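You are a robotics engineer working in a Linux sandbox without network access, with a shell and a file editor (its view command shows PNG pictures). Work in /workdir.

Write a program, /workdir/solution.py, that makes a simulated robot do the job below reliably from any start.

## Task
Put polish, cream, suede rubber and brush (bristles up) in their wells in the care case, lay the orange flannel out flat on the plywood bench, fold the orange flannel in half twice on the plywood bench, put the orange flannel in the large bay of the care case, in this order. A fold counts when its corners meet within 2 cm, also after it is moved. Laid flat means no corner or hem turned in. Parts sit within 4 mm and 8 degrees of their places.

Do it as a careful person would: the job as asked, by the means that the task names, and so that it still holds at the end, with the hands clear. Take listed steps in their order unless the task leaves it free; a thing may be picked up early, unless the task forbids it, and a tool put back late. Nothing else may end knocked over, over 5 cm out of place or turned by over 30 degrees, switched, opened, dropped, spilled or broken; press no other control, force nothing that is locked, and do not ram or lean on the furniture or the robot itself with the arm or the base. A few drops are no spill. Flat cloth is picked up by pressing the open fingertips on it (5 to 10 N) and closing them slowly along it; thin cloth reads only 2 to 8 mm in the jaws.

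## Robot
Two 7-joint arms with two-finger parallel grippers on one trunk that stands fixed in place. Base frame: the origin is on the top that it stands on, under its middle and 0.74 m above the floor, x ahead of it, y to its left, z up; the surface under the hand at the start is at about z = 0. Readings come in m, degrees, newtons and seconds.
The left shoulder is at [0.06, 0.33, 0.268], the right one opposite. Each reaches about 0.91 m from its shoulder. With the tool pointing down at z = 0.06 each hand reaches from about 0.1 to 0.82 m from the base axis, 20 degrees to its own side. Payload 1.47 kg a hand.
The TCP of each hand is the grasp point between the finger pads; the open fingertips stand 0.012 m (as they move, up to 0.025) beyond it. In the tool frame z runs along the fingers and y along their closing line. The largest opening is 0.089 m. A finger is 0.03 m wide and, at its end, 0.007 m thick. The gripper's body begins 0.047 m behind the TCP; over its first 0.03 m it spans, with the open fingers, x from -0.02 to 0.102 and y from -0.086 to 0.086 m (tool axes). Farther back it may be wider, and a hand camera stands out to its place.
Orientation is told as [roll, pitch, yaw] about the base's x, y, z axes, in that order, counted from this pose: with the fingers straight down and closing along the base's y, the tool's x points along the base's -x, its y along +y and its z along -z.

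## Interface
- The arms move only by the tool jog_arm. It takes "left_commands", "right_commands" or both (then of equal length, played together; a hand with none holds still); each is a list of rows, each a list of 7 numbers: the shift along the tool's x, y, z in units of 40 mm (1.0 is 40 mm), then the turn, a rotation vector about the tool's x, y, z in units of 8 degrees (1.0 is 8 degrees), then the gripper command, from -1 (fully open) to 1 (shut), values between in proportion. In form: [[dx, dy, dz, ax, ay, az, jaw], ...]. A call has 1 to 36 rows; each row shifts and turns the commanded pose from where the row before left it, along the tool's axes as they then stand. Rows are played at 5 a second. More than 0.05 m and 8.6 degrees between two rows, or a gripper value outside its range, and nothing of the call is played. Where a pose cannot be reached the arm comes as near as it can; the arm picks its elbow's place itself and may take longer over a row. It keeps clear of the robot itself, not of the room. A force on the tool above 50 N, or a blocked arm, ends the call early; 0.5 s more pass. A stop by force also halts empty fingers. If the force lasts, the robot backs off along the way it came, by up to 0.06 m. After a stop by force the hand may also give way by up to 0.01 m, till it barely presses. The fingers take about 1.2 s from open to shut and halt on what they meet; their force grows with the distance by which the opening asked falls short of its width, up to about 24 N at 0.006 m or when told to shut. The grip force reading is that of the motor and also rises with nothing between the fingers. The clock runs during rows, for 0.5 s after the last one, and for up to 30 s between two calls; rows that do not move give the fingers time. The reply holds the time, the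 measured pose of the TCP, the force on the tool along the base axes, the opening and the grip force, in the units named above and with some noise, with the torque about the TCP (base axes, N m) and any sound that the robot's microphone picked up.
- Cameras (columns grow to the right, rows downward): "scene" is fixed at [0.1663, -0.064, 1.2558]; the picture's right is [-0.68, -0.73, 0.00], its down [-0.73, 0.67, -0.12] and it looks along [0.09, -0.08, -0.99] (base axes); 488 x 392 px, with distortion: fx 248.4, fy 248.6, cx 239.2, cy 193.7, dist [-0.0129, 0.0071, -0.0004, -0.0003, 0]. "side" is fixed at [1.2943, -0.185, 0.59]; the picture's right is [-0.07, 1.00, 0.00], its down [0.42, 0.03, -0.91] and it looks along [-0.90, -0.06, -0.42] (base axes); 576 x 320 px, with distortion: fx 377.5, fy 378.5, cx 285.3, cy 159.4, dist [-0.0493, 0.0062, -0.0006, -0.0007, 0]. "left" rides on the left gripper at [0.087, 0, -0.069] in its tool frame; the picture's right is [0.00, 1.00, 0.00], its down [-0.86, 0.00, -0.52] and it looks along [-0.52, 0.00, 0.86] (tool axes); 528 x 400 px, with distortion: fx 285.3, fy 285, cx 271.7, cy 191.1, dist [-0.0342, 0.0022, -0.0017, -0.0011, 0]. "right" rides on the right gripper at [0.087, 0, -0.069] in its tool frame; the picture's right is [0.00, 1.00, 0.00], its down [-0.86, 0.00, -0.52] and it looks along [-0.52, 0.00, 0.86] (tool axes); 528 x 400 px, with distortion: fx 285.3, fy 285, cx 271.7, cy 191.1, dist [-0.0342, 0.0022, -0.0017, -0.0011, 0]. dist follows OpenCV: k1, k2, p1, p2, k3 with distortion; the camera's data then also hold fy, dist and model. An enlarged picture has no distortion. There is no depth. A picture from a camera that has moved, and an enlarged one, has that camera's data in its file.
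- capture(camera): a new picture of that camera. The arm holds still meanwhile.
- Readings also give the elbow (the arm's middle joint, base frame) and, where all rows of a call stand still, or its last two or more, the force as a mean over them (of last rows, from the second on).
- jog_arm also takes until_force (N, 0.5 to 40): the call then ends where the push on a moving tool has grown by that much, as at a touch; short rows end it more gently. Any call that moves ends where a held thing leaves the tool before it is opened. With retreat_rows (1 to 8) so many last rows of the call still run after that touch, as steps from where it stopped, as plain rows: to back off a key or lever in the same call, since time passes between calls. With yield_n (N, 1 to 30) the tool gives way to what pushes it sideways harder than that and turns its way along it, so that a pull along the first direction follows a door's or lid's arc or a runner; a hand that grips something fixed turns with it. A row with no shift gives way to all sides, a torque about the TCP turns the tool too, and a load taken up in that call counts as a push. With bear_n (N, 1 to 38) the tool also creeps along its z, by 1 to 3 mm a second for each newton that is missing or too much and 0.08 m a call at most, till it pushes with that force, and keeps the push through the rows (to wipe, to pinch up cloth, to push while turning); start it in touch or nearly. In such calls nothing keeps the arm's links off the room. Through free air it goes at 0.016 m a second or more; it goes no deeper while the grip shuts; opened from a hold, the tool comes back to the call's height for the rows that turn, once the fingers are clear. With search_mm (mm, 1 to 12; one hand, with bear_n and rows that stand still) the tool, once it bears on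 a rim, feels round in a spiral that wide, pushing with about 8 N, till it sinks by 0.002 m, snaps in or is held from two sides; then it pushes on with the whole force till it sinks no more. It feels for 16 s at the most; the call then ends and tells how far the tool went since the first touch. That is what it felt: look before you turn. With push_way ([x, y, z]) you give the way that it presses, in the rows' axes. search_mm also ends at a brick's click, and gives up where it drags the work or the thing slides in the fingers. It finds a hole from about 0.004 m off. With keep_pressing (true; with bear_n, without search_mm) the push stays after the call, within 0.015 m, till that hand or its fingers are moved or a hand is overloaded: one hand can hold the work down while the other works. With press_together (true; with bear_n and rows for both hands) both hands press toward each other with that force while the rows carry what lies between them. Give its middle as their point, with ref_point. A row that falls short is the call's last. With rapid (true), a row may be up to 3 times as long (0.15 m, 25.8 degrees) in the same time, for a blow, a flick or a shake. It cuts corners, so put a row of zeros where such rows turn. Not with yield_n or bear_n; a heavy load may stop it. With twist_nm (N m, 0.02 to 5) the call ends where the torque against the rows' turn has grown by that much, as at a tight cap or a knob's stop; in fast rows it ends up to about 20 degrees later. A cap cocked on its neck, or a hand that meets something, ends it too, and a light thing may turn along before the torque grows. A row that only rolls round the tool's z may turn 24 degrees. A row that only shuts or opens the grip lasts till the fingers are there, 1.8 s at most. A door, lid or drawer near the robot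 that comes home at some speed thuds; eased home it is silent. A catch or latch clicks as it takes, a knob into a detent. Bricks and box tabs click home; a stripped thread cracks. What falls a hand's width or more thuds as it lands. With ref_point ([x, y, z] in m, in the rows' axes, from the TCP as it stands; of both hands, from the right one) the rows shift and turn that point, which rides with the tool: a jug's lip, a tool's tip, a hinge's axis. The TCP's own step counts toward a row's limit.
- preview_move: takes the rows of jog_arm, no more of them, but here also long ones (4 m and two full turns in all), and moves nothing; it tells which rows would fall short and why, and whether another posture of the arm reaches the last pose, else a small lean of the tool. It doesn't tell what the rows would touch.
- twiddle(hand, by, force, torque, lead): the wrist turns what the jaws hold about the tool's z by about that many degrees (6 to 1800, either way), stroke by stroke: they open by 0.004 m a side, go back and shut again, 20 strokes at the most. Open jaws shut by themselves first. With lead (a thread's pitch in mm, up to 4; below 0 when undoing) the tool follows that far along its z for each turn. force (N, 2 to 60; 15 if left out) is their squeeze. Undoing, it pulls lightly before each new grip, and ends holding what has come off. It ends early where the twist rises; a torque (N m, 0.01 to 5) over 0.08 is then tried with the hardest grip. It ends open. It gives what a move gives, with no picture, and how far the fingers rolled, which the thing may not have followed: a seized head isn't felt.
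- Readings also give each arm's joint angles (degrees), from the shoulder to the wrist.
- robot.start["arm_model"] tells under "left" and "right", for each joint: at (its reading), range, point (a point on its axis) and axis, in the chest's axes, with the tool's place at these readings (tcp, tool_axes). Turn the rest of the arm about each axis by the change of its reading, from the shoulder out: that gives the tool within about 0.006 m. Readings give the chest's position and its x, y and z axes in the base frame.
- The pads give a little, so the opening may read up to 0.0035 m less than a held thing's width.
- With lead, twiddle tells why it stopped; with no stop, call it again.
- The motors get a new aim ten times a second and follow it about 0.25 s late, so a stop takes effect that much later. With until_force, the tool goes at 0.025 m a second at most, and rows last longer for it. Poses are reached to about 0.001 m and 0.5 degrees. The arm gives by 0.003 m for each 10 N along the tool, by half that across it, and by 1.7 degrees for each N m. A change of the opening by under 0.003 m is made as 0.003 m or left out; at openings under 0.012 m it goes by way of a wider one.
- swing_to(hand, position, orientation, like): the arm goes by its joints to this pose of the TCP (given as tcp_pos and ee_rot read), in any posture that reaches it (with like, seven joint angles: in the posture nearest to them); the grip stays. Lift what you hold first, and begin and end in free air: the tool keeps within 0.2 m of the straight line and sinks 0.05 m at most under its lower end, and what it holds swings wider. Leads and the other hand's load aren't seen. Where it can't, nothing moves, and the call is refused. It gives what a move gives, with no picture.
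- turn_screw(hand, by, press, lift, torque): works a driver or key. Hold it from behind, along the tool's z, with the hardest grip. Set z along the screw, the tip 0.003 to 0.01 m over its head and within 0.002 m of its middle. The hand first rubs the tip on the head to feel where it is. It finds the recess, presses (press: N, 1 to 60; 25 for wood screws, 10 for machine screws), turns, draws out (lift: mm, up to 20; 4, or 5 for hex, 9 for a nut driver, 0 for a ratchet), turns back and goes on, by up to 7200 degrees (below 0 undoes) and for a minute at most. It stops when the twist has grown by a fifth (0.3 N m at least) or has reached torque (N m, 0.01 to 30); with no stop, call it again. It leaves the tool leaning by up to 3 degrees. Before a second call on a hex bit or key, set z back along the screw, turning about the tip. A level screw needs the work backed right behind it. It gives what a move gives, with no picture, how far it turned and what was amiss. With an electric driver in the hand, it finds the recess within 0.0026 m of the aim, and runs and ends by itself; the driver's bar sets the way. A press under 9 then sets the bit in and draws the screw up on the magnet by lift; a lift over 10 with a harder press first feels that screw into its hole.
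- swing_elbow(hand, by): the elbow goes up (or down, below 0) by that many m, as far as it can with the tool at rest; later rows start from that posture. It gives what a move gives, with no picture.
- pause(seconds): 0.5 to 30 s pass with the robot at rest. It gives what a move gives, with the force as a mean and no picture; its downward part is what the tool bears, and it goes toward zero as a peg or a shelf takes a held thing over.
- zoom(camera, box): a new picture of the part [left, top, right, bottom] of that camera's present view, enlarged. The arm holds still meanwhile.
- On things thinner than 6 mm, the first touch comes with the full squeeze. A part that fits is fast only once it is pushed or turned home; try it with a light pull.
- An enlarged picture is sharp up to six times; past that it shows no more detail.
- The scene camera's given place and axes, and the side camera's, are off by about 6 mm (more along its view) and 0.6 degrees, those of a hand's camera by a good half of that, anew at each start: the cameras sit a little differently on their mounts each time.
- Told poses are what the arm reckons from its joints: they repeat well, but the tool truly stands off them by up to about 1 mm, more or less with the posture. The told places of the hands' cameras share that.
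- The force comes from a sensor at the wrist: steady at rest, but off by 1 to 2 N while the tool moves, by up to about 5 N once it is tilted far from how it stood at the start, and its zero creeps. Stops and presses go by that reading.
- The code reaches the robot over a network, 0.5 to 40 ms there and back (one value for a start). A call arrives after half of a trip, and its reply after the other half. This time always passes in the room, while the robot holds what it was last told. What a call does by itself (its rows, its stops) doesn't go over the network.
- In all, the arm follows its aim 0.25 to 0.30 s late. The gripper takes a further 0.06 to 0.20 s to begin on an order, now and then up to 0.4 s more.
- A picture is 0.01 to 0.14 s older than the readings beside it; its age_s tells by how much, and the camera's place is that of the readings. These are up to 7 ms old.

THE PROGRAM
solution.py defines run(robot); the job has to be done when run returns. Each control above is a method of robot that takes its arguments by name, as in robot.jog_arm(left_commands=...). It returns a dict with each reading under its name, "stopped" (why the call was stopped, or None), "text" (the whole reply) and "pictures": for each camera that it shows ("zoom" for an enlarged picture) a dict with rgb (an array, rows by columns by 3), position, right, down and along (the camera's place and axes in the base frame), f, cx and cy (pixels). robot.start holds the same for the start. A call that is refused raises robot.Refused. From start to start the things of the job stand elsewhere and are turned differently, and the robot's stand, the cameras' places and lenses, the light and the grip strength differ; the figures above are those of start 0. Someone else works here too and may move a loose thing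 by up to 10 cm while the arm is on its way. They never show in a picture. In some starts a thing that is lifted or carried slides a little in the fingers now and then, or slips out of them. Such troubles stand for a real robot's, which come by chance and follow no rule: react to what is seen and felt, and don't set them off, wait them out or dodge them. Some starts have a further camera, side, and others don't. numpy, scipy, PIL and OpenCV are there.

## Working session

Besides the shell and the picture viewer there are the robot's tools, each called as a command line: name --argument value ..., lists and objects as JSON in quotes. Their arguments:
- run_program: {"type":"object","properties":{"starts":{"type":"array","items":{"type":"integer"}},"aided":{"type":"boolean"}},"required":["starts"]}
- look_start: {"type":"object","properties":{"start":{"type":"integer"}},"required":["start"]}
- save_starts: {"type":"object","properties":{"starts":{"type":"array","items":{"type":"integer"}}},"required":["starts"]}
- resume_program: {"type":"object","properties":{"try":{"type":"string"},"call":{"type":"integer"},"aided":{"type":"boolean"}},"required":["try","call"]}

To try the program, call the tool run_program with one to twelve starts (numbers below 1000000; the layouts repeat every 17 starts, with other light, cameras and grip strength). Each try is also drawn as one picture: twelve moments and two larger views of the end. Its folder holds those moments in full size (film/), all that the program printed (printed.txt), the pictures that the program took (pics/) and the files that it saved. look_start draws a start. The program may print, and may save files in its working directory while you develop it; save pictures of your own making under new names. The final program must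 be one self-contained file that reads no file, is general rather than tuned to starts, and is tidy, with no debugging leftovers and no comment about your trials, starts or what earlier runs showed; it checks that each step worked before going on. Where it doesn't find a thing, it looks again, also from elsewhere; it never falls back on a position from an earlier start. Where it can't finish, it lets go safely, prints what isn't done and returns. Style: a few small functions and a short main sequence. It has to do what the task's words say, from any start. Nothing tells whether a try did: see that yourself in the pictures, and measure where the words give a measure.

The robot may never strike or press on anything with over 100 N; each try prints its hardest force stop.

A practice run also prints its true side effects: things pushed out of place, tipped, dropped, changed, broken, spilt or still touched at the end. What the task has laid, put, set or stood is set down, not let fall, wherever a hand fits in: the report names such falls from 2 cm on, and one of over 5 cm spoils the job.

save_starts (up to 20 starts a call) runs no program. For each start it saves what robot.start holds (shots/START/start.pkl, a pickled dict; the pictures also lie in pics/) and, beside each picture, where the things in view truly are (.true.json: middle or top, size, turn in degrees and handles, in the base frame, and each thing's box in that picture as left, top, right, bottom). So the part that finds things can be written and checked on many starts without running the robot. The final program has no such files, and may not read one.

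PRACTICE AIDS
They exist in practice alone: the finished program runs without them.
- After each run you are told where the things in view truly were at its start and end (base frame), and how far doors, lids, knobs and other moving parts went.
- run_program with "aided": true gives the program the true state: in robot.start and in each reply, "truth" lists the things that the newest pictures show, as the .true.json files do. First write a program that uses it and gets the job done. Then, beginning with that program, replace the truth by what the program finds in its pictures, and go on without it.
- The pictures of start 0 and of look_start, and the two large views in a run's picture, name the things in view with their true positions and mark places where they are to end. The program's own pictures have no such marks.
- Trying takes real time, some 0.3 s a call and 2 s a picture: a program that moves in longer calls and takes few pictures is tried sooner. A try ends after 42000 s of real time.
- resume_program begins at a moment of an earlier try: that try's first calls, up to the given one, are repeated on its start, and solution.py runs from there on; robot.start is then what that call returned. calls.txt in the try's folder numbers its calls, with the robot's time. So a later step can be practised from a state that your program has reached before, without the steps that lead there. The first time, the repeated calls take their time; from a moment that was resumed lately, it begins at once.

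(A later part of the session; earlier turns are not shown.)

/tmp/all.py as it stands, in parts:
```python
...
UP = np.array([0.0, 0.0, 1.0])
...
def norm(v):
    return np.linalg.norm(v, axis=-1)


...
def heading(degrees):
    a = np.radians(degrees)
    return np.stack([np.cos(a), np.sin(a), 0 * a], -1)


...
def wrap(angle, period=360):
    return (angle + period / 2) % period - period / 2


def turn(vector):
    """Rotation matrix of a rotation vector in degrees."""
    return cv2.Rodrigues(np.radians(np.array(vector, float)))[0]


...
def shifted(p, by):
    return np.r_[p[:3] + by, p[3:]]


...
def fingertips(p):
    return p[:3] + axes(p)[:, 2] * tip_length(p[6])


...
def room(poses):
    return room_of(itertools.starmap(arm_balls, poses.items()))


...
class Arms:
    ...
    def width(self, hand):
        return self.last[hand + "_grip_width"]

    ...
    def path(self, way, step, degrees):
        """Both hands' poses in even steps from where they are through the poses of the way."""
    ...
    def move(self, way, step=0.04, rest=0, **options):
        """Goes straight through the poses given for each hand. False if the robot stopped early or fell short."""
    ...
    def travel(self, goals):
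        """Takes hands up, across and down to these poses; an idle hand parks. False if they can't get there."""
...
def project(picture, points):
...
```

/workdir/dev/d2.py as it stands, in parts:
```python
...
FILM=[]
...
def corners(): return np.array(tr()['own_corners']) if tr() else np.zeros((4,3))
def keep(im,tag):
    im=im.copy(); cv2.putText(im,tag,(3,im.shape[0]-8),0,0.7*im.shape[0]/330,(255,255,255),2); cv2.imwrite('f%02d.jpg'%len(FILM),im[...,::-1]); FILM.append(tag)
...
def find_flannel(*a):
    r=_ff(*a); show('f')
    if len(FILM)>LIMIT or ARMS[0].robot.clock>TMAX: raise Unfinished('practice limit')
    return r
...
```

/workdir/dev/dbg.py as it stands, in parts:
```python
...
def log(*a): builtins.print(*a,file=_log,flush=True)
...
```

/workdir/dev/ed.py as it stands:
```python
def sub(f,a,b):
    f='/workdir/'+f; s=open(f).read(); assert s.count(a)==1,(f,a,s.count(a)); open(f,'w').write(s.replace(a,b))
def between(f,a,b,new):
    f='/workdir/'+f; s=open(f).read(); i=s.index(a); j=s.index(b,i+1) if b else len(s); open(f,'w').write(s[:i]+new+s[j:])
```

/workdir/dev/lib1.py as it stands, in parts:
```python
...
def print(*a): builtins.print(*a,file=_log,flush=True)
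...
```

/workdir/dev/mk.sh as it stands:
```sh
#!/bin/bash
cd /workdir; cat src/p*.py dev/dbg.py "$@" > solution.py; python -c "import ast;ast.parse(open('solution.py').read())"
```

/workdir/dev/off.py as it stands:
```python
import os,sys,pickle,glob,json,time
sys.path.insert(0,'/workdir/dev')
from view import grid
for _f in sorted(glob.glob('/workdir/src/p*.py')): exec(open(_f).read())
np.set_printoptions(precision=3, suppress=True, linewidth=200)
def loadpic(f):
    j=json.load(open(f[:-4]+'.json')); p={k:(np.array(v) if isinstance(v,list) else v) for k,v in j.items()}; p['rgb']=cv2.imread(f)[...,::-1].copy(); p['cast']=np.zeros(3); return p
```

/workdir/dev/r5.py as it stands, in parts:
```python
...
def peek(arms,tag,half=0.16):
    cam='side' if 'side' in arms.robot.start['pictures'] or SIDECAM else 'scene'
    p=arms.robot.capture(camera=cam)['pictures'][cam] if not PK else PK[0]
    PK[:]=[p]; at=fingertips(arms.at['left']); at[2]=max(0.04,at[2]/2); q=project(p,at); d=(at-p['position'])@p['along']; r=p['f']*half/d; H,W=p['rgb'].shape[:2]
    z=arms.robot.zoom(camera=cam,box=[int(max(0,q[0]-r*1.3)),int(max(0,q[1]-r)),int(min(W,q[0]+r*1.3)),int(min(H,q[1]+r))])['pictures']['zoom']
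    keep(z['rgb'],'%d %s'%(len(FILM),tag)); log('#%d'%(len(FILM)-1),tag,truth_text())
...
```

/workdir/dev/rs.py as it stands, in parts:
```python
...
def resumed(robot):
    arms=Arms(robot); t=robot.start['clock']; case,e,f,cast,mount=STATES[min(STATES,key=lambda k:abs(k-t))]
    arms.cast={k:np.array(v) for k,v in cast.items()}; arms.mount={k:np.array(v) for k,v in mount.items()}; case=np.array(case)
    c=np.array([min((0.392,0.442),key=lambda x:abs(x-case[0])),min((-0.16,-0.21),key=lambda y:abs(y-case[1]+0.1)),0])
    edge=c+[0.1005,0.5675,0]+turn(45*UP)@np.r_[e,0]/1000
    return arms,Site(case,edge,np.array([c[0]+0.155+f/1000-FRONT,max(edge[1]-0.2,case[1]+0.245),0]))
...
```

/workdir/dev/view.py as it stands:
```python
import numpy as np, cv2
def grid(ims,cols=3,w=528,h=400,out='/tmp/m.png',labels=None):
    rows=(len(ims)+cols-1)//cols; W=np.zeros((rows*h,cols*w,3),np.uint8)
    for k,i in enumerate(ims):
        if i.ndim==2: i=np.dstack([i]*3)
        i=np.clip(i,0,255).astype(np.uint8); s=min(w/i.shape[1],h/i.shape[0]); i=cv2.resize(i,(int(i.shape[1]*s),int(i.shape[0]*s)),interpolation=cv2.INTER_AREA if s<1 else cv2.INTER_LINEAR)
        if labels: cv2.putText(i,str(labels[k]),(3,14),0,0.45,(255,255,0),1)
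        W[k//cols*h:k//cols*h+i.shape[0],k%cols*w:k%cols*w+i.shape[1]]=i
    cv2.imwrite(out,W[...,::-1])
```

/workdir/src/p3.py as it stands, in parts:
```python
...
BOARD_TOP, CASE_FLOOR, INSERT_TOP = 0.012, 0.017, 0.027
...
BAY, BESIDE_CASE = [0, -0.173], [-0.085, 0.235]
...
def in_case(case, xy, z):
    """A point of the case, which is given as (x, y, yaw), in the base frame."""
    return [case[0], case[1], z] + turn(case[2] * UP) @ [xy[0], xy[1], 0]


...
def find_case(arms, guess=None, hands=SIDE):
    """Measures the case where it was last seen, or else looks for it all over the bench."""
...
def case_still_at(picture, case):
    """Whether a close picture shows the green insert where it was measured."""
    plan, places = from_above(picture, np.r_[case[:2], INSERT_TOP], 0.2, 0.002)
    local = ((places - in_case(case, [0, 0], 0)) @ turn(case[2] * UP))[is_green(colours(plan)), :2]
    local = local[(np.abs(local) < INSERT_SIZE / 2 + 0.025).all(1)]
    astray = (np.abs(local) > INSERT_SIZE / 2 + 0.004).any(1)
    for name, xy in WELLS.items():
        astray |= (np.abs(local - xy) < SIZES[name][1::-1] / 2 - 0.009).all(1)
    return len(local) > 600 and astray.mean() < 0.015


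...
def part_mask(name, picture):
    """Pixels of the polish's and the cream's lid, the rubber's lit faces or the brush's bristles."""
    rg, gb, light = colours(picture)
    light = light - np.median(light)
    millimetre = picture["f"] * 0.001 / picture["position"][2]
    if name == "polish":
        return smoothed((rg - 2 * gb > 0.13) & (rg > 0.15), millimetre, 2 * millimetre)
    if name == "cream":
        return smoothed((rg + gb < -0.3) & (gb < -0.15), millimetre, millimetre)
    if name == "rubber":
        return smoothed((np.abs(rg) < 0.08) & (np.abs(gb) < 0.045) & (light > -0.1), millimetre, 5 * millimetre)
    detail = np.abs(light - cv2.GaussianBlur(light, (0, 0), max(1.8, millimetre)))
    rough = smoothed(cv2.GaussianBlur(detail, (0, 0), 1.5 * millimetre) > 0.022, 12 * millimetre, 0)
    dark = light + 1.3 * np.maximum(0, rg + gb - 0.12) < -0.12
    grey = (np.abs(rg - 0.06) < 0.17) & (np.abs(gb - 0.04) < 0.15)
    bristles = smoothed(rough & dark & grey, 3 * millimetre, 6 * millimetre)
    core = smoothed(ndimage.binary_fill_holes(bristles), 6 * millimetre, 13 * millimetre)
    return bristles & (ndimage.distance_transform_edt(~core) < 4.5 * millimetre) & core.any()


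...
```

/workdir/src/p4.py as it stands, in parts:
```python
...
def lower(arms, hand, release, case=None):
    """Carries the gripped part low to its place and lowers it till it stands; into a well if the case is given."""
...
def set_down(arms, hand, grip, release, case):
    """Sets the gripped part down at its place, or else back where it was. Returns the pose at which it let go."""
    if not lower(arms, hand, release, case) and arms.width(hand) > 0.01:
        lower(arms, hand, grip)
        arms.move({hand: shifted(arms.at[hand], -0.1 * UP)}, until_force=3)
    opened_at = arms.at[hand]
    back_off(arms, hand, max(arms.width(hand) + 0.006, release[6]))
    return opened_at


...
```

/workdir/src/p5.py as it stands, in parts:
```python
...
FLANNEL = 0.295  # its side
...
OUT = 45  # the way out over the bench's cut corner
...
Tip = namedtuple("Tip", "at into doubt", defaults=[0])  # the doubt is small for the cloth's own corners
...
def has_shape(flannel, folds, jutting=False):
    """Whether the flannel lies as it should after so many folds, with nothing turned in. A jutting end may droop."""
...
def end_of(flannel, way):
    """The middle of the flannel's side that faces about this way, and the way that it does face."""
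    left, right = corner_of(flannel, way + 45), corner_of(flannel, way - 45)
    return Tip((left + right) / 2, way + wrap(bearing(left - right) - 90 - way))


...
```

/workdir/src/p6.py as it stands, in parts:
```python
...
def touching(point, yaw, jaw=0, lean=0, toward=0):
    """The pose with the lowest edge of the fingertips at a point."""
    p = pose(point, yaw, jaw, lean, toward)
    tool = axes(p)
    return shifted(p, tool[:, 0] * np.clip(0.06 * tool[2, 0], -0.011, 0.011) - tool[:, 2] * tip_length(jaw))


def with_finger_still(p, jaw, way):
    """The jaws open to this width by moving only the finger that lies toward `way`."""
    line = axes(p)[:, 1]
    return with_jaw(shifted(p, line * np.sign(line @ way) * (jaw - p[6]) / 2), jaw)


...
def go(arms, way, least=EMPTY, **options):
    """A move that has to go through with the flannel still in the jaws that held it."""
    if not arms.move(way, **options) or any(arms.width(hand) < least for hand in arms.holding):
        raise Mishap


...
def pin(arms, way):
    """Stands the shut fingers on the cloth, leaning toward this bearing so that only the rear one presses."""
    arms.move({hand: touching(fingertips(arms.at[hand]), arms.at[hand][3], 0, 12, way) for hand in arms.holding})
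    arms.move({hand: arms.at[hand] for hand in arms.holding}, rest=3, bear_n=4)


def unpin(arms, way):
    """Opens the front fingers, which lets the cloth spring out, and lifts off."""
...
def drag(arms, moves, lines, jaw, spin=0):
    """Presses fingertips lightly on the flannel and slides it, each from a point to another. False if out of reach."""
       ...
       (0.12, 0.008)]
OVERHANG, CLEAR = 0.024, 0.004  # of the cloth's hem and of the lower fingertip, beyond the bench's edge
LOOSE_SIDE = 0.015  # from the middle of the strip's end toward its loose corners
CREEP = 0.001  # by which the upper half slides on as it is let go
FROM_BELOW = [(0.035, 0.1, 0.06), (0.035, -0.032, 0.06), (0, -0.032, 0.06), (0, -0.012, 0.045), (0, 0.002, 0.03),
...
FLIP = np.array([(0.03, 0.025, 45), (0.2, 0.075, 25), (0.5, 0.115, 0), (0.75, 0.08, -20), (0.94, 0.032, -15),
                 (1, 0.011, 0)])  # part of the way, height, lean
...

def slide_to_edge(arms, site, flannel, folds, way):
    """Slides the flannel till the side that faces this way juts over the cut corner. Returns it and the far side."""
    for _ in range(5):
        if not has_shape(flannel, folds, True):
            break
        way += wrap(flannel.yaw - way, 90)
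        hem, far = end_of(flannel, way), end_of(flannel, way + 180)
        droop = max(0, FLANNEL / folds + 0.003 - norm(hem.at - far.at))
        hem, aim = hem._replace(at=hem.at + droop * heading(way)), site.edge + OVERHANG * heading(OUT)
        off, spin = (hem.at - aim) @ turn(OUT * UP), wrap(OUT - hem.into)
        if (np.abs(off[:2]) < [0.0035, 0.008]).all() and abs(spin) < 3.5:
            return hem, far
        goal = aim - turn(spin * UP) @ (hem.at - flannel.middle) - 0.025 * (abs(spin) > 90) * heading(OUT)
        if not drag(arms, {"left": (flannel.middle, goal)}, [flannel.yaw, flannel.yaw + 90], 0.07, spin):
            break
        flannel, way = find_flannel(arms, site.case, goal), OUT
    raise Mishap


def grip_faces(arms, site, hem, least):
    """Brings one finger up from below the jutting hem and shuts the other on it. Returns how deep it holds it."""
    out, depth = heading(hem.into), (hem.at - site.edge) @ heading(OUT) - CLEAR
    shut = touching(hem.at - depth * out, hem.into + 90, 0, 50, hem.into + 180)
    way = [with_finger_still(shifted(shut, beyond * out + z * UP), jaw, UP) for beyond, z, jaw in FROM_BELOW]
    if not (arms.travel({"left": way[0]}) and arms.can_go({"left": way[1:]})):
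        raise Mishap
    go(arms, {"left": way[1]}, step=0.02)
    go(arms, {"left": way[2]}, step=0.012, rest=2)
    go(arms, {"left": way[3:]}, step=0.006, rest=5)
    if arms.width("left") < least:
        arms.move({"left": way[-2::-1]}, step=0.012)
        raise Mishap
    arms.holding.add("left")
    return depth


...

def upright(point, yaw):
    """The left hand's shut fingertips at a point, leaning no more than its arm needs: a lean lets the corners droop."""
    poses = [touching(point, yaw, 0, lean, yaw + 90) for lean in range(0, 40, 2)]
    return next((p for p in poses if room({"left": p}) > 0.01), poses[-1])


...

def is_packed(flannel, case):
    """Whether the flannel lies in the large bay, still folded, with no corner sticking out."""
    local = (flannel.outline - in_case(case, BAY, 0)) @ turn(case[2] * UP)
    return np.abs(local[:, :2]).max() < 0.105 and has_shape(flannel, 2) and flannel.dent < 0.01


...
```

View /tmp/m.png

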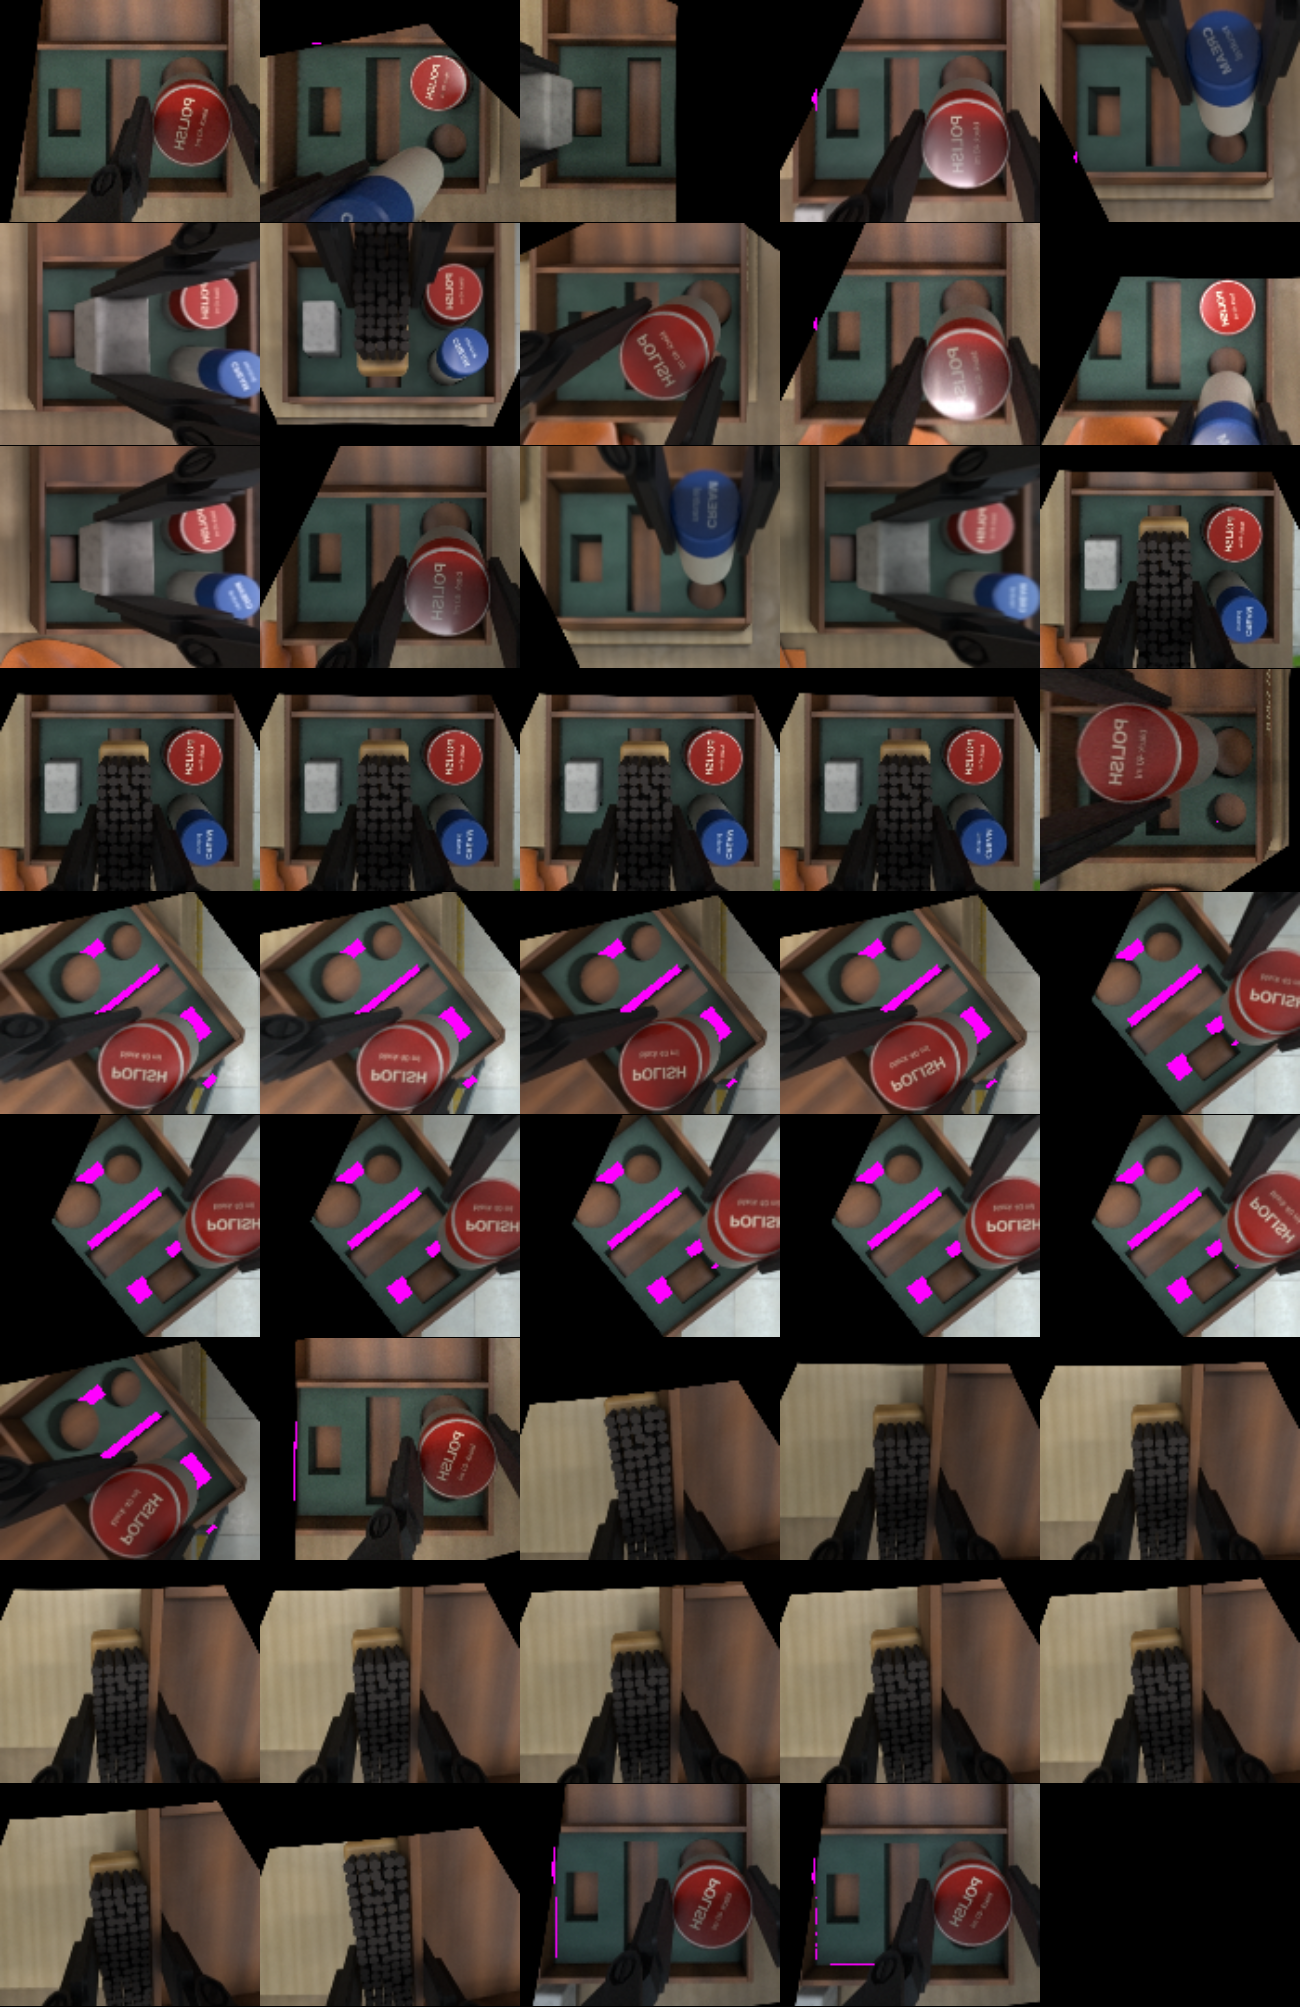

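```bash
cd /workdir; cat > /tmp/e.py <<'E'
exec(open('/workdir/dev/ed.py').read())
sub('src/p3.py',"INSERT_SIZE / 2 + 0.004).any(1)","INSERT_SIZE / 2 + 0.006).any(1)")
sub('src/p3.py',"astray.mean() < 0.015","astray.mean() < 0.02")
sub('src/p4.py','''        lower(arms, hand, grip)
        arms.move({hand: shifted(arms.at[hand], -0.1 * UP)}, until_force=3)
''','''        if not lower(arms, hand, grip) and arms.width(hand) > 0.01:
            arms.move({hand: shifted(arms.at[hand], -0.1 * UP)}, until_force=3)
''')
sub('src/p6.py',"OVERHANG, CLEAR = 0.024, 0.004  # of the cloth's hem and of the lower fingertip, beyond the bench's edge\n",
"OVERHANG = {1: 0.024, 2: 0.035}  # of the strip's end and of the square's loose corner, beyond the bench's edge\nCLEAR = 0.004  # between that edge and the lower fingertip\n")
between('src/p6.py','def slide_to_edge','def grip_faces','''def strip_ends(flannel, way):
    """The middle of the strip's end that faces about this way, as if it did not droop, and of its other end."""
    way += wrap(flannel.yaw - way, 90)
    hem, far = end_of(flannel, way), end_of(flannel, way + 180)
    return hem._replace(at=hem.at + max(0, FLANNEL + 0.003 - norm(hem.at - far.at)) * heading(way)), far


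def square_ends(flannel, way):
    """The square's corner that points about this way, and the one opposite."""
    way += wrap(flannel.yaw + 45 - way, 90)
    return [Tip(flannel.middle + norm(flannel.size) / 2 * heading(out), out) for out in (way, way + 180)]


def slide_to_edge(arms, site, flannel, folds, way):
    """Slides the flannel till the end that faces this way juts over the cut corner. Returns it and the far end."""
    for _ in range(5):
        if not has_shape(flannel, folds, True):
            break
        hem, far = (strip_ends if folds == 1 else square_ends)(flannel, way)
        aim = site.edge + OVERHANG[folds] * heading(OUT)
        off, spin = (hem.at - aim) @ turn(OUT * UP), wrap(OUT - hem.into)
        if (np.abs(off[:2]) < [0.0035, 0.008]).all() and abs(spin) < 3.5:
            return hem, far
        goal = aim - turn(spin * UP) @ (hem.at - flannel.middle) - 0.025 * (abs(spin) > 90) * heading(OUT)
        if not drag(arms, {"left": (flannel.middle, goal)}, [flannel.yaw, flannel.yaw + 90], 0.07, spin):
            break
        flannel, way = find_flannel(arms, site.case, goal), OUT
    raise Mishap


''')
between('src/p6.py','def upright','def is_packed','''def trailing(point, yaw):
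    """The left hand's shut fingertips at a point, leaning back along the flannel, and outward as its arm needs."""
    poses = [touching(point, yaw, 0, 30, yaw + 90 + outward) for outward in range(0, 60, 3)]
    return next((p for p in poses if room({"left": p}) > 0.01), poses[-1])


def put_in_bay(arms, site, flannel):
    """Grips the four loose corners at the bench's edge, carries the flannel over and lays it in the large bay."""
    as_folded = norm(flannel.middle - site.edge) > 0.14  # then those corners still point to the robot
    tip, far = slide_to_edge(arms, site, flannel, 2, 180 if as_folded else OUT)
    depth = grip_faces(arms, site, tip, 0.0036)
    case = find_case(arms, site.case, ["right"])
    arms.travel({})
    body, onward = norm(tip.at - far.at) - depth, heading(case[2] + 45)
    end = in_case(case, BAY, CASE_FLOOR) + ((body - depth) / 2 - 0.011) * onward
    way = [touching(tip.at - (depth + back) * heading(OUT) + z * UP, OUT + 90, 0, lean, OUT + 180)
           for back, z, lean in ((0.005, 0.03, 35), (0.04, 0.11, 10), (0.11, 0.25, 0))]
    way += [trailing(end + ahead * onward + z * UP, case[2] + 135) for ahead, z in (
        (0.07 - body, body + 0.05), (0.05 - body, body + 0.005), (0.07 - body, body - 0.025), (-0.03, 0.055),
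        (0, 0.008))]
    go(arms, {"left": way[:3]}, step=0.012)
    go(arms, {"left": way[3:5]}, step=0.015, rest=4)
    go(arms, {"left": way[5:]}, step=0.01, rest=2, until_force=10)
    arms.holding.clear()
    arms.move({"left": with_finger_still(way[-1], 0.016, -onward)}, rest=2)
    arms.move({"left": [shifted(arms.at["left"], ahead * onward + z * UP)
                        for ahead, z in ((0.02, 0.02), (0.035, 0.06))]}, step=0.008)


''')
E
python /tmp/e.py; cat > dev/r6.py <<'E'
TMAX=3000
def peek(arms,tag,half=0.16):
    cam='side'
    p=arms.robot.capture(camera=cam)['pictures'][cam] if not PK else PK[0]
    PK[:]=[p]; at=fingertips(arms.at['left']); at[2]=max(0.03,at[2]/2); q=project(p,at); d=(at-p['position'])@p['along']; r=p['f']*half/d; H,W=p['rgb'].shape[:2]
    z=arms.robot.zoom(camera=cam,box=[int(max(0,q[0]-r*1.3)),int(max(0,q[1]-r)),int(min(W,q[0]+r*1.3)),int(min(H,q[1]+r))])['pictures']['zoom']
    keep(z['rgb'],'%d %s'%(len(FILM),tag)); log('#%d'%(len(FILM)-1),tag,((corners()-fingertips(arms.at['left'])*[1,1,0])@turn(45*UP)*1000).round().astype(int).tolist())
PK=[]
def fold_again(arms, site, flannel):
    hem, far = slide_to_edge(arms, site, flannel, 1, OUT + wrap(flannel.yaw - OUT, 180))
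    hem, far = (Tip(end.at + LOOSE_SIDE * heading(end.into + way), end.into) for end, way in ((hem, 90), (far, -90)))
    depth = grip_faces(arms, site, hem, 0.0019)
    start, end = hem.at - depth * heading(hem.into), far.at - (depth + CREEP) * heading(far.into)
    facing = [hem.into + part * wrap(far.into + 180 - hem.into) for part in FLIP[:, 0]]
    W=[touching(start + part * (end - start) + z * UP, way + 90, 0, lean, way + 180) for (part, z, lean), way in zip(FLIP, facing)]
    for a,b in ((0,3),(3,4),(4,5),(5,9)):
        go(arms, {"left": W[a:b]}, step=0.012); peek(arms,'flip',0.08)
    pin(arms, far.into)
    unpin(arms, far.into)
def run(robot):
    arms,site=resumed(robot)
    try:
        fold_again(arms,site,find_flannel(arms,site.case,site.edge - 0.125 * heading(OUT)))
        f=find_flannel(arms,site.case,site.edge - 0.19 * heading(OUT))
        if BAYTOO: put_in_bay(arms,site,f); find_flannel(arms,site.case,in_case(site.case,BAY,0))
    except Mishap: log('MISHAP',traceback.format_exc()[-400:]); return
BAYTOO=0
E
python dev/rs.py 080_start83 080_start85; dev/mk.sh dev/d2.py dev/states.py dev/r6.py
```

```text
080_start83 fold_once 427, fold_again 450, faces 478, put_in_bay 495, faces 523
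080_start85 fold_once 364, fold_again 386, faces 401, put_in_bay 418, faces 446
closest clocks 17.200000000000045
```

resume_program --try "080_start85" --call 401 --aided true

```text
start 85: the program ran to its end; ended at 672 s after 31 calls; force stops 0; side effects: none; picture: runs/084_start85/film.png
truly, at the start (base frame, m): red polish tin middle [0.272, -0.315, 0.025], turned 90.0 degrees; blue cream jar middle [0.285, 0.074, 0.02], turned -176.0 degrees; shoe brush middle [0.247, -0.17, 0.028], turned 169.0 degrees; grey suede rubber middle [0.292, -0.058, 0.024], turned -130.0 degrees; orange flannel middle [0.347, 0.228, 0.019], its own corners [[0.432, 0.246, 0.001], [0.34, 0.307, 0.001], [0.243, 0.209, 0.011], [0.421, 0.149, 0.005]], 28% lying open; plywood bench top [0.202, -0.21, 0.0], turned 90.0 degrees; large bay of the care case top [0.442, -0.233, 0.017], turned 90.0 degrees; care kit board middle [0.387, -0.16, 0.006], turned 90.0 degrees; wooden care case middle [0.442, -0.16, 0.027], turned 90.0 degrees
truly, at the end (base frame, m): red polish tin middle [0.502, -0.092, 0.03], turned 91.0 degrees; blue cream jar middle [0.503, -0.027, 0.038], turned 150.0 degrees; shoe brush middle [0.435, -0.061, 0.033], turned 90.0 degrees; grey suede rubber middle [0.372, -0.061, 0.029], turned -90.0 degrees; orange flannel middle [0.357, 0.258, 0.006], its own corners [[0.288, 0.27, 0.002], [0.275, 0.225, 0.001], [0.241, 0.267, 0.001], [0.289, 0.271, 0.001]], 31% lying open; plywood bench top [0.202, -0.21, 0.0], turned 90.0 degrees; large bay of the care case top [0.442, -0.233, 0.017], turned 90.0 degrees
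```

```bash
cd /workdir; cut -c1-150 runs/084_start85/log.txt; python - <<'E'
import sys; sys.path.insert(0,'/workdir/dev')
from view import *
grid([cv2.imread('/workdir/runs/084_start85/f%02d.jpg'%k)[...,::-1] for k in (1,2,3,4)],2,500,280)
E
```

```text
#0 f t0 [300, 151] dent 11 r9 s50 [1] open 0.51 top-low [[-5, 3, 9], [-1, 1, 4]]
   faces 0.0024 [ 0.1 -0.2  1.7]
#1 flip [[-142, 66, 8], [-33, 43, 129], [-5, 55, 140], [-143, 65, 3]]
#2 flip [[-78, 64, 8], [-35, 21, 69], [-10, 57, 104], [-80, 62, 3]]
#3 flip [[-30, 61, 8], [-10, -1, 23], [-10, 55, 57], [-32, 60, 3]]
#4 flip [[-18, 60, 11], [-10, -1, 4], [-15, 49, 38], [-19, 60, 3]]
#5 f t672 [181, 171] dent 33 r13 s30 [] open 0.31 G 54 [[19, -2, 2], [-22, -25, 1], [-17, 29, 1], [20, -2, 1]]
```

View /tmp/m.png

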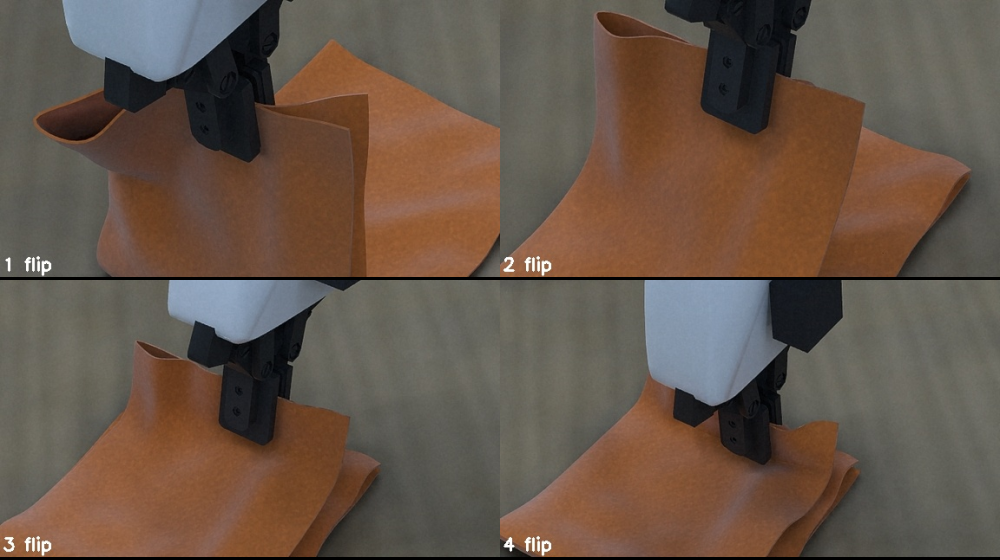

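```bash
cd /workdir; grep -h -o "LOOSE_SIDE *= *[^#]*" runs/*/solution.py | sort | uniq -c; grep -l "LOOSE_SIDE" dev/*.py; grep -n "LOOSE_SIDE\|ASIDE\|SHIFT" dev/[c-z]*.py | grep -v r6.py | cut -c1-220 | head; ls -d runs/*_start* | while read d; do grep -l "LOOSE_SIDE" $d/solution.py; done | head -3
```

```text
    146 LOOSE_SIDE = 0.015  
     12 LOOSE_SIDE = 0.025  
dev/r6.py
dev/y2.py
dev/y2.py:17:    hem, far = (side._replace(at=side.at + LOOSE_SIDE * heading(side.into + way)) for side, way in ((hem, 90), (far, -90)))
runs/055_start10/solution.py
runs/055_start11/solution.py
runs/055_start12/solution.py
```

```bash
cd /workdir; grep -l "LOOSE_SIDE = 0.025" runs/*/solution.py | tr '\n' ' '; for d in $(grep -l "LOOSE_SIDE = 0.025" runs/*/solution.py); do grep -h -A1 "faces 0.00[23]" $(dirname $d)/log.txt | grep "^#" | cut -c1-130; done; grep -A3 "^FLIP" runs/055_start10/solution.py | head -5
```

```text
runs/055_start10/solution.py runs/055_start11/solution.py runs/055_start12/solution.py runs/055_start14/solution.py runs/055_start15/solution.py runs/055_start16/solution.py runs/055_start2/solution.py runs/055_start3/solution.py runs/055_start5/solution.py runs/055_start6/solution.py runs/055_start8/solution.py runs/055_start9/solution.py #8 f t347 [155, 151] dent 8 r10 s26 [2] open 0.26 G 19 [[2, 0, 1], [-2, -2, 10], [-8, -2, 1], [9, 5, 4]]
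#8 f t358 [152, 152] dent 5 r11 s26 [2] open 0.26 G 7 [[4, 1, 3], [1, -2, 1], [-1, -1, 8], [-3, 1, 3]]
#9 f t489 [153, 151] dent 9 r14 s26 [2] open 0.27 G 26 [[-8, -2, 1], [5, 6, 3], [-2, 0, 1], [6, -4, 23]]
#13 f t588 [152, 151] dent 7 r10 s26 [2] open 0.27 G 11 [[6, 2, 2], [1, 1, 1], [-3, -1, 6], [-4, -2, 1]]
FLIP = np.array([(0.03, 0.025, 45), (0.2, 0.075, 25), (0.5, 0.115, 0), (0.75, 0.08, -20), (0.94, 0.032, -15),
                 (1, 0.011, 0)])  # part of the way, height, lean
```

```bash
cd /workdir; echo "LOOSE_SIDE=0.042; BAYTOO=1" > /tmp/o.py; dev/mk.sh dev/d2.py dev/states.py dev/r6.py /tmp/o.py
```

```text
(no output)
```

resume_program --try "080_start85" --call 401 --aided true

```text
start 85: the program ran to its end; ended at 789 s after 99 calls; force stops 0; side effects: none; picture: runs/085_start85/film.png
truly, at the start (base frame, m): red polish tin middle [0.272, -0.315, 0.025], turned 90.0 degrees; blue cream jar middle [0.285, 0.074, 0.02], turned -176.0 degrees; shoe brush middle [0.247, -0.17, 0.028], turned 169.0 degrees; grey suede rubber middle [0.292, -0.058, 0.024], turned -130.0 degrees; orange flannel middle [0.347, 0.228, 0.019], its own corners [[0.432, 0.246, 0.001], [0.34, 0.307, 0.001], [0.243, 0.209, 0.011], [0.421, 0.149, 0.005]], 28% lying open; plywood bench top [0.202, -0.21, 0.0], turned 90.0 degrees; large bay of the care case top [0.442, -0.233, 0.017], turned 90.0 degrees; care kit board middle [0.387, -0.16, 0.006], turned 90.0 degrees; wooden care case middle [0.442, -0.16, 0.027], turned 90.0 degrees
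truly, at the end (base frame, m): red polish tin middle [0.502, -0.092, 0.03], turned 91.0 degrees; blue cream jar middle [0.503, -0.027, 0.038], turned 150.0 degrees; shoe brush middle [0.435, -0.061, 0.033], turned 90.0 degrees; grey suede rubber middle [0.372, -0.061, 0.029], turned -90.0 degrees; orange flannel middle [0.448, -0.229, 0.023], its own corners [[0.511, -0.169, 0.027], [0.512, -0.165, 0.032], [0.511, -0.17, 0.034], [0.513, -0.168, 0.025]], 26% lying open; plywood bench top [0.202, -0.21, 0.0], turned 90.0 degrees; large bay of the care case top [0.442, -0.233, 0.017], turned 90.0 degrees; wooden care case middle [0.442, -0.16, 0.027], turned 90.0 degrees; care kit board middle [0.387, -0.16, 0.006], turned 90.0 degrees
```

```bash
cd /workdir; cut -c1-150 runs/085_start85/log.txt; cat > dev/m.py <<'E'
import sys,glob; sys.path.insert(0,'/workdir/dev')
from view import *
F=sorted(glob.glob('/workdir/runs/%s_start*/f[0-9]*.jpg'%sys.argv[1]))[int(sys.argv[2]):]
grid([cv2.imread(f)[...,::-1] for f in F],3,400,230)
E
python dev/m.py 085 1
```

```text
#0 f t0 [300, 151] dent 11 r9 s50 [1] open 0.51 top-low [[-5, 3, 9], [-1, 1, 4]]
   faces 0.0028 [-0.5 -0.7  4.8]
#1 flip [[-141, 39, 8], [0, 33, 140], [1, 27, 145], [-141, 38, 3]]
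#2 flip [[-78, 36, 8], [-8, 32, 105], [-10, 27, 110], [-78, 35, 3]]
#3 flip [[-30, 36, 8], [-6, 33, 57], [-6, 27, 63], [-30, 34, 3]]
#4 flip [[-19, 34, 7], [2, 33, 38], [2, 27, 43], [-18, 34, 3]]
#5 f t670 [154, 152] dent 10 r22 s26 [] open 0.26 G 17 [[4, 1, 2], [-5, 2, 6], [-7, -4, 9], [8, 2, 1]]
put_in_bay
#6 f t692 [154, 153] dent 10 r18 s26 [2] open 0.26 G 13 [[-2, -1, 2], [5, 5, 5], [0, 1, 8], [-3, -4, 1]]
#7 f t712 [153, 152] dent 10 r17 s25 [2] open 0.25 G 12 [[-2, -2, 0], [5, 4, 4], [1, 2, 7], [-3, -4, -1]]
#8 f t730 [153, 152] dent 10 r17 s25 [2] open 0.25 G 13 [[-2, -2, 0], [5, 4, 4], [1, 2, 7], [-4, -4, -1]]
   faces 0.0049 [-1.  -1.1  8.6]
  POSTURE right [ 0.4  -0.02  0.19] [ 51.  -0.   0. 125. -24.  58. 104.] [30.4, 0.1, 20.4, 124.4, -23.8, 58.1, 104.0]
#9 f t789 [150, 149] dent 15 r7 s24 [] open 0.26 G 9 [[-1, 0, 27], [2, 2, 32], [-2, -1, 34], [1, -1, 25]]
```

View /tmp/m.png

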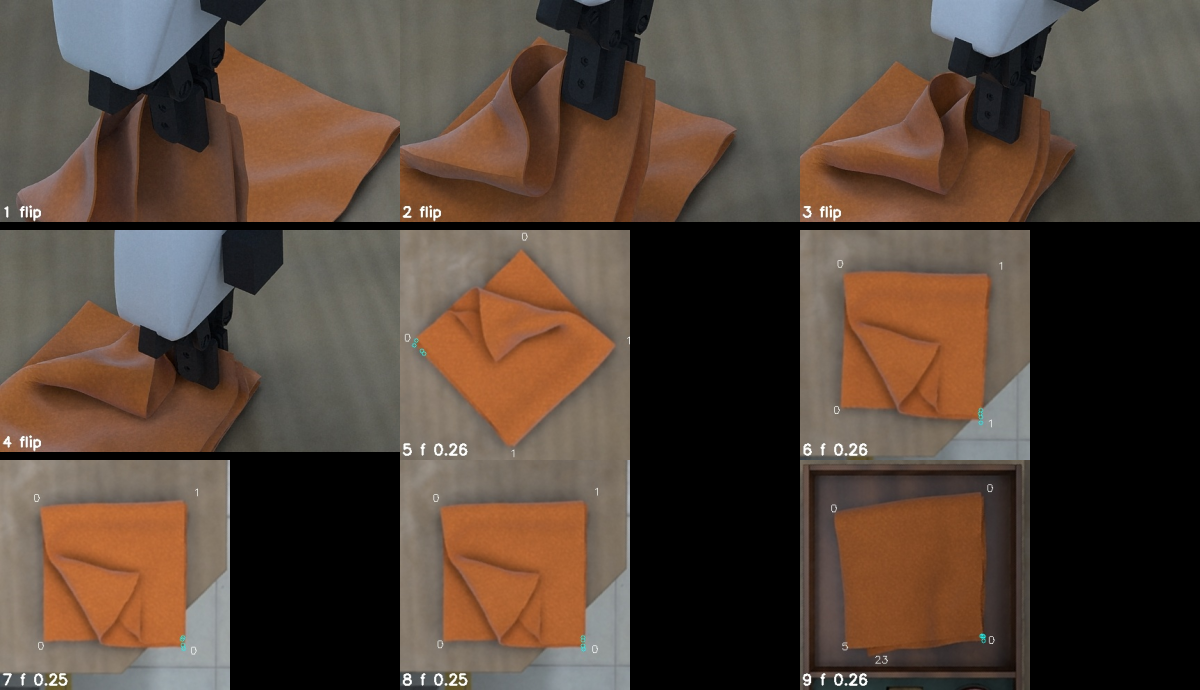

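```bash
cd /workdir; echo "LOOSE_SIDE=0.025; BAYTOO=0" > /tmp/o.py; dev/mk.sh dev/d2.py dev/states.py dev/r6.py /tmp/o.py
```

```text
(no output)
```

resume_program --try "080_start85" --call 401 --aided true

```text
start 85: the program ran to its end; ended at 670 s after 28 calls; force stops 0; side effects: none; picture: runs/086_start85/film.png
truly, at the start (base frame, m): red polish tin middle [0.272, -0.315, 0.025], turned 90.0 degrees; blue cream jar middle [0.285, 0.074, 0.02], turned -176.0 degrees; shoe brush middle [0.247, -0.17, 0.028], turned 169.0 degrees; grey suede rubber middle [0.292, -0.058, 0.024], turned -130.0 degrees; orange flannel middle [0.347, 0.228, 0.019], its own corners [[0.432, 0.246, 0.001], [0.34, 0.307, 0.001], [0.243, 0.209, 0.011], [0.421, 0.149, 0.005]], 28% lying open; plywood bench top [0.202, -0.21, 0.0], turned 90.0 degrees; large bay of the care case top [0.442, -0.233, 0.017], turned 90.0 degrees; care kit board middle [0.387, -0.16, 0.006], turned 90.0 degrees; wooden care case middle [0.442, -0.16, 0.027], turned 90.0 degrees
truly, at the end (base frame, m): red polish tin middle [0.502, -0.092, 0.03], turned 91.0 degrees; blue cream jar middle [0.503, -0.027, 0.038], turned 150.0 degrees; shoe brush middle [0.435, -0.061, 0.033], turned 90.0 degrees; grey suede rubber middle [0.372, -0.061, 0.029], turned -90.0 degrees; orange flannel middle [0.388, 0.272, 0.005], its own corners [[0.292, 0.277, 0.002], [0.285, 0.273, 0.005], [0.288, 0.267, 0.006], [0.293, 0.279, 0.001]], 27% lying open; plywood bench top [0.202, -0.21, 0.0], turned 90.0 degrees; large bay of the care case top [0.442, -0.233, 0.017], turned 90.0 degrees
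```

```bash
cd /workdir; cut -c1-150 runs/086_start85/log.txt; python dev/m.py 086 1
```

```text
#0 f t0 [300, 151] dent 11 r9 s50 [1] open 0.51 top-low [[-5, 3, 9], [-1, 1, 4]]
   faces 0.0028 [ 0.1 -0.5  3.6]
#1 flip [[-141, 56, 8], [2, 50, 140], [7, 43, 145], [-141, 55, 3]]
#2 flip [[-78, 54, 8], [-13, 49, 102], [-6, 43, 111], [-78, 53, 3]]
#3 flip [[-30, 51, 8], [-9, 49, 56], [-3, 44, 63], [-31, 50, 3]]
#4 flip [[-19, 51, 4], [-8, 48, 36], [4, 43, 42], [-17, 51, 3]]
#5 f t670 [154, 152] dent 5 r8 s26 [2] open 0.27 G 14 [[4, 0, 2], [-4, 2, 5], [-6, -4, 6], [6, 1, 1]]
```

View /tmp/m.png

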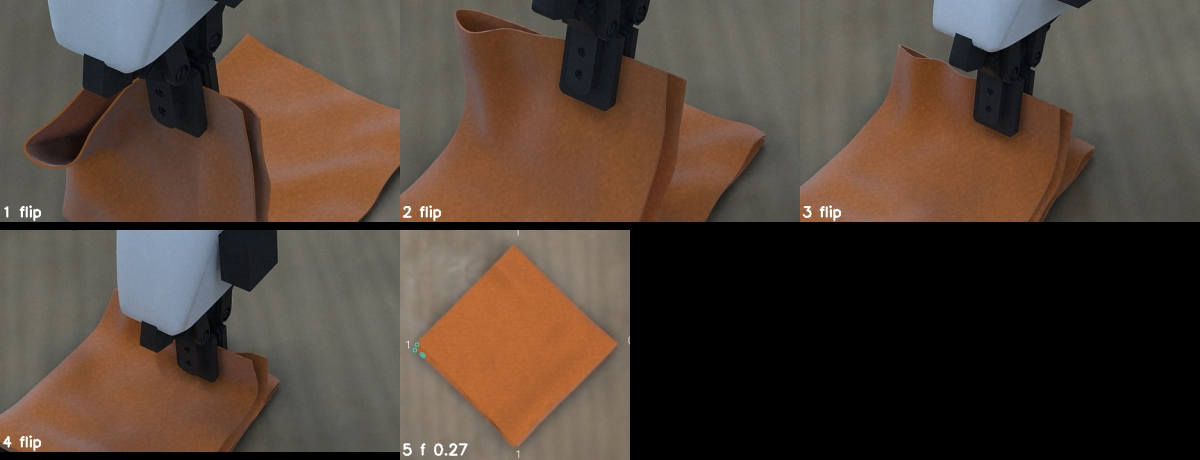

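```bash
cd /workdir; cat > dev/f2b.py <<'E'
exec(open('/workdir/dev/off.py').read())
import re
R=[]
for d in sorted(sum([glob.glob('/workdir/runs/%s_start*'%r) for r in sys.argv[1:]],[])):
    T=[pickle.load(open(f,'rb'))[1] for f in sorted(glob.glob(d+'/top_*f.pkl'))]
    for a,b in zip(T,T[1:]):
        if a and b and 0.45<a['lies_open']<0.56 and 0.23<b['lies_open']<0.29:
            A,B=(np.array(t['own_corners'])@turn(45*UP)*1000 for t in (a,b)); G=max(norm(p-q) for p,q in itertools.combinations(B,2))
            if G>30: continue
            o=np.argsort(A[:,0]); far,near=o[:2],o[2:]; far=far[np.argsort(A[far,2])]
            l4,l3=far; l2=[k for k in near if (k-l3)%2][0]; l1=[k for k in near if k!=l2][0]
            R.append(np.r_[(B[[l1,l2,l3]]-B[l4]).ravel(),G,l1%2])
R=np.array(R); np.set_printoptions(precision=1); print(len(R)); print(R.mean(0)); print(R.std(0)); print(np.sort(R[:,-2]).round())
for k in (0,1): print(k,(R[:,-1]==k).sum(),R[R[:,-1]==k].mean(0))
for dx in (0,2,4,6):
  for dy in (-2,0,2):
    G=[max(norm(p-q) for p,q in itertools.combinations([r[0:3]+[dx,dy,0],r[3:6]+[dx,dy,0],r[6:9],np.zeros(3)],2)) for r in R]; print(dx,dy,round(np.mean(G),1),round(np.percentile(G,90),1),end=' | ')
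E
python dev/f2b.py 062 065 066 069 080
```

```text
53
[-2.5 -0.4  5.9 -4.7  0.9  3.1  0.9  2.1  1.3 10.2  0.6]
[5.7 2.6 1.8 4.4 2.7 1.2 3.3 1.8 0.7 2.7 0.5]
[ 5.  6.  6.  7.  7.  7.  7.  8.  8.  8.  8.  8.  8.  8.  8.  8.  9.  9.  9.  9.  9.  9.  9.  9. 10. 10. 10. 10. 10. 10. 10. 11. 11. 11. 11. 11. 11. 12. 12. 12. 12. 12. 12. 12. 12. 12. 12. 14. 14.
 14. 16. 17. 17.]
0 23 [-7.1 -0.6  5.5 -6.3  0.8  3.2 -2.4  1.6  1.4 10.   0. ]
1 30 [ 1.  -0.3  6.3 -3.4  1.   2.9  3.4  2.5  1.1 10.3  1. ]
0 -2 10.5 14.1 | 0 0 10.2 13.7 | 0 2 10.2 13.7 | 2 -2 9.8 13.3 | 2 0 9.5 13.0 | 2 2 9.6 13.2 | 4 -2 9.6 14.0 | 4 0 9.2 13.2 | 4 2 9.4 13.1 | 6 -2 9.9 14.0 | 6 0 9.5 14.1 | 6 2 9.7 14.4 | 
```

```bash
cd /workdir; cat > /tmp/e.py <<'E'
exec(open('/workdir/dev/ed.py').read())
sub('src/p6.py',"LOOSE_SIDE = 0.015 ","LOOSE_SIDE = 0.022 ")
sub('src/p6.py',"CREEP = 0.001 ","CREEP = 0.004 ")
sub('src/p6.py',"(0.2, 0.075, 25), (0.5, 0.115, 0), (0.75, 0.08, -20)","(0.2, 0.075, 22), (0.5, 0.115, -6), (0.75, 0.08, -18)")
sub('src/p6.py',"has_shape(flannel, 2) and flannel.dent < 0.01","has_shape(flannel, 2)")
sub('src/p6.py',"still folded, with no corner sticking out.","still tidily folded.")
E
python /tmp/e.py; echo "BAYTOO=1" > /tmp/o.py; dev/mk.sh dev/d2.py dev/states.py dev/r6.py /tmp/o.py
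```

```text
(no output)
```

resume_program --try "080_start85" --call 401 --aided true

```text
start 85: the program ran to its end; ended at 769 s after 84 calls; force stops 0; side effects: none; picture: runs/087_start85/film.png
truly, at the start (base frame, m): red polish tin middle [0.272, -0.315, 0.025], turned 90.0 degrees; blue cream jar middle [0.285, 0.074, 0.02], turned -176.0 degrees; shoe brush middle [0.247, -0.17, 0.028], turned 169.0 degrees; grey suede rubber middle [0.292, -0.058, 0.024], turned -130.0 degrees; orange flannel middle [0.347, 0.228, 0.019], its own corners [[0.432, 0.246, 0.001], [0.34, 0.307, 0.001], [0.243, 0.209, 0.011], [0.421, 0.149, 0.005]], 28% lying open; plywood bench top [0.202, -0.21, 0.0], turned 90.0 degrees; large bay of the care case top [0.442, -0.233, 0.017], turned 90.0 degrees; care kit board middle [0.387, -0.16, 0.006], turned 90.0 degrees; wooden care case middle [0.442, -0.16, 0.027], turned 90.0 degrees
truly, at the end (base frame, m): red polish tin middle [0.502, -0.092, 0.03], turned 91.0 degrees; blue cream jar middle [0.503, -0.027, 0.038], turned 150.0 degrees; shoe brush middle [0.435, -0.061, 0.033], turned 90.0 degrees; grey suede rubber middle [0.372, -0.061, 0.029], turned -90.0 degrees; orange flannel middle [0.448, -0.229, 0.021], its own corners [[0.516, -0.16, 0.021], [0.513, -0.16, 0.024], [0.509, -0.161, 0.026], [0.52, -0.161, 0.019]], 27% lying open; plywood bench top [0.202, -0.21, 0.0], turned 90.0 degrees; large bay of the care case top [0.442, -0.232, 0.017], turned 90.0 degrees; wooden care case middle [0.442, -0.16, 0.027], turned 90.0 degrees; care kit board middle [0.387, -0.16, 0.006], turned 90.0 degrees
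```

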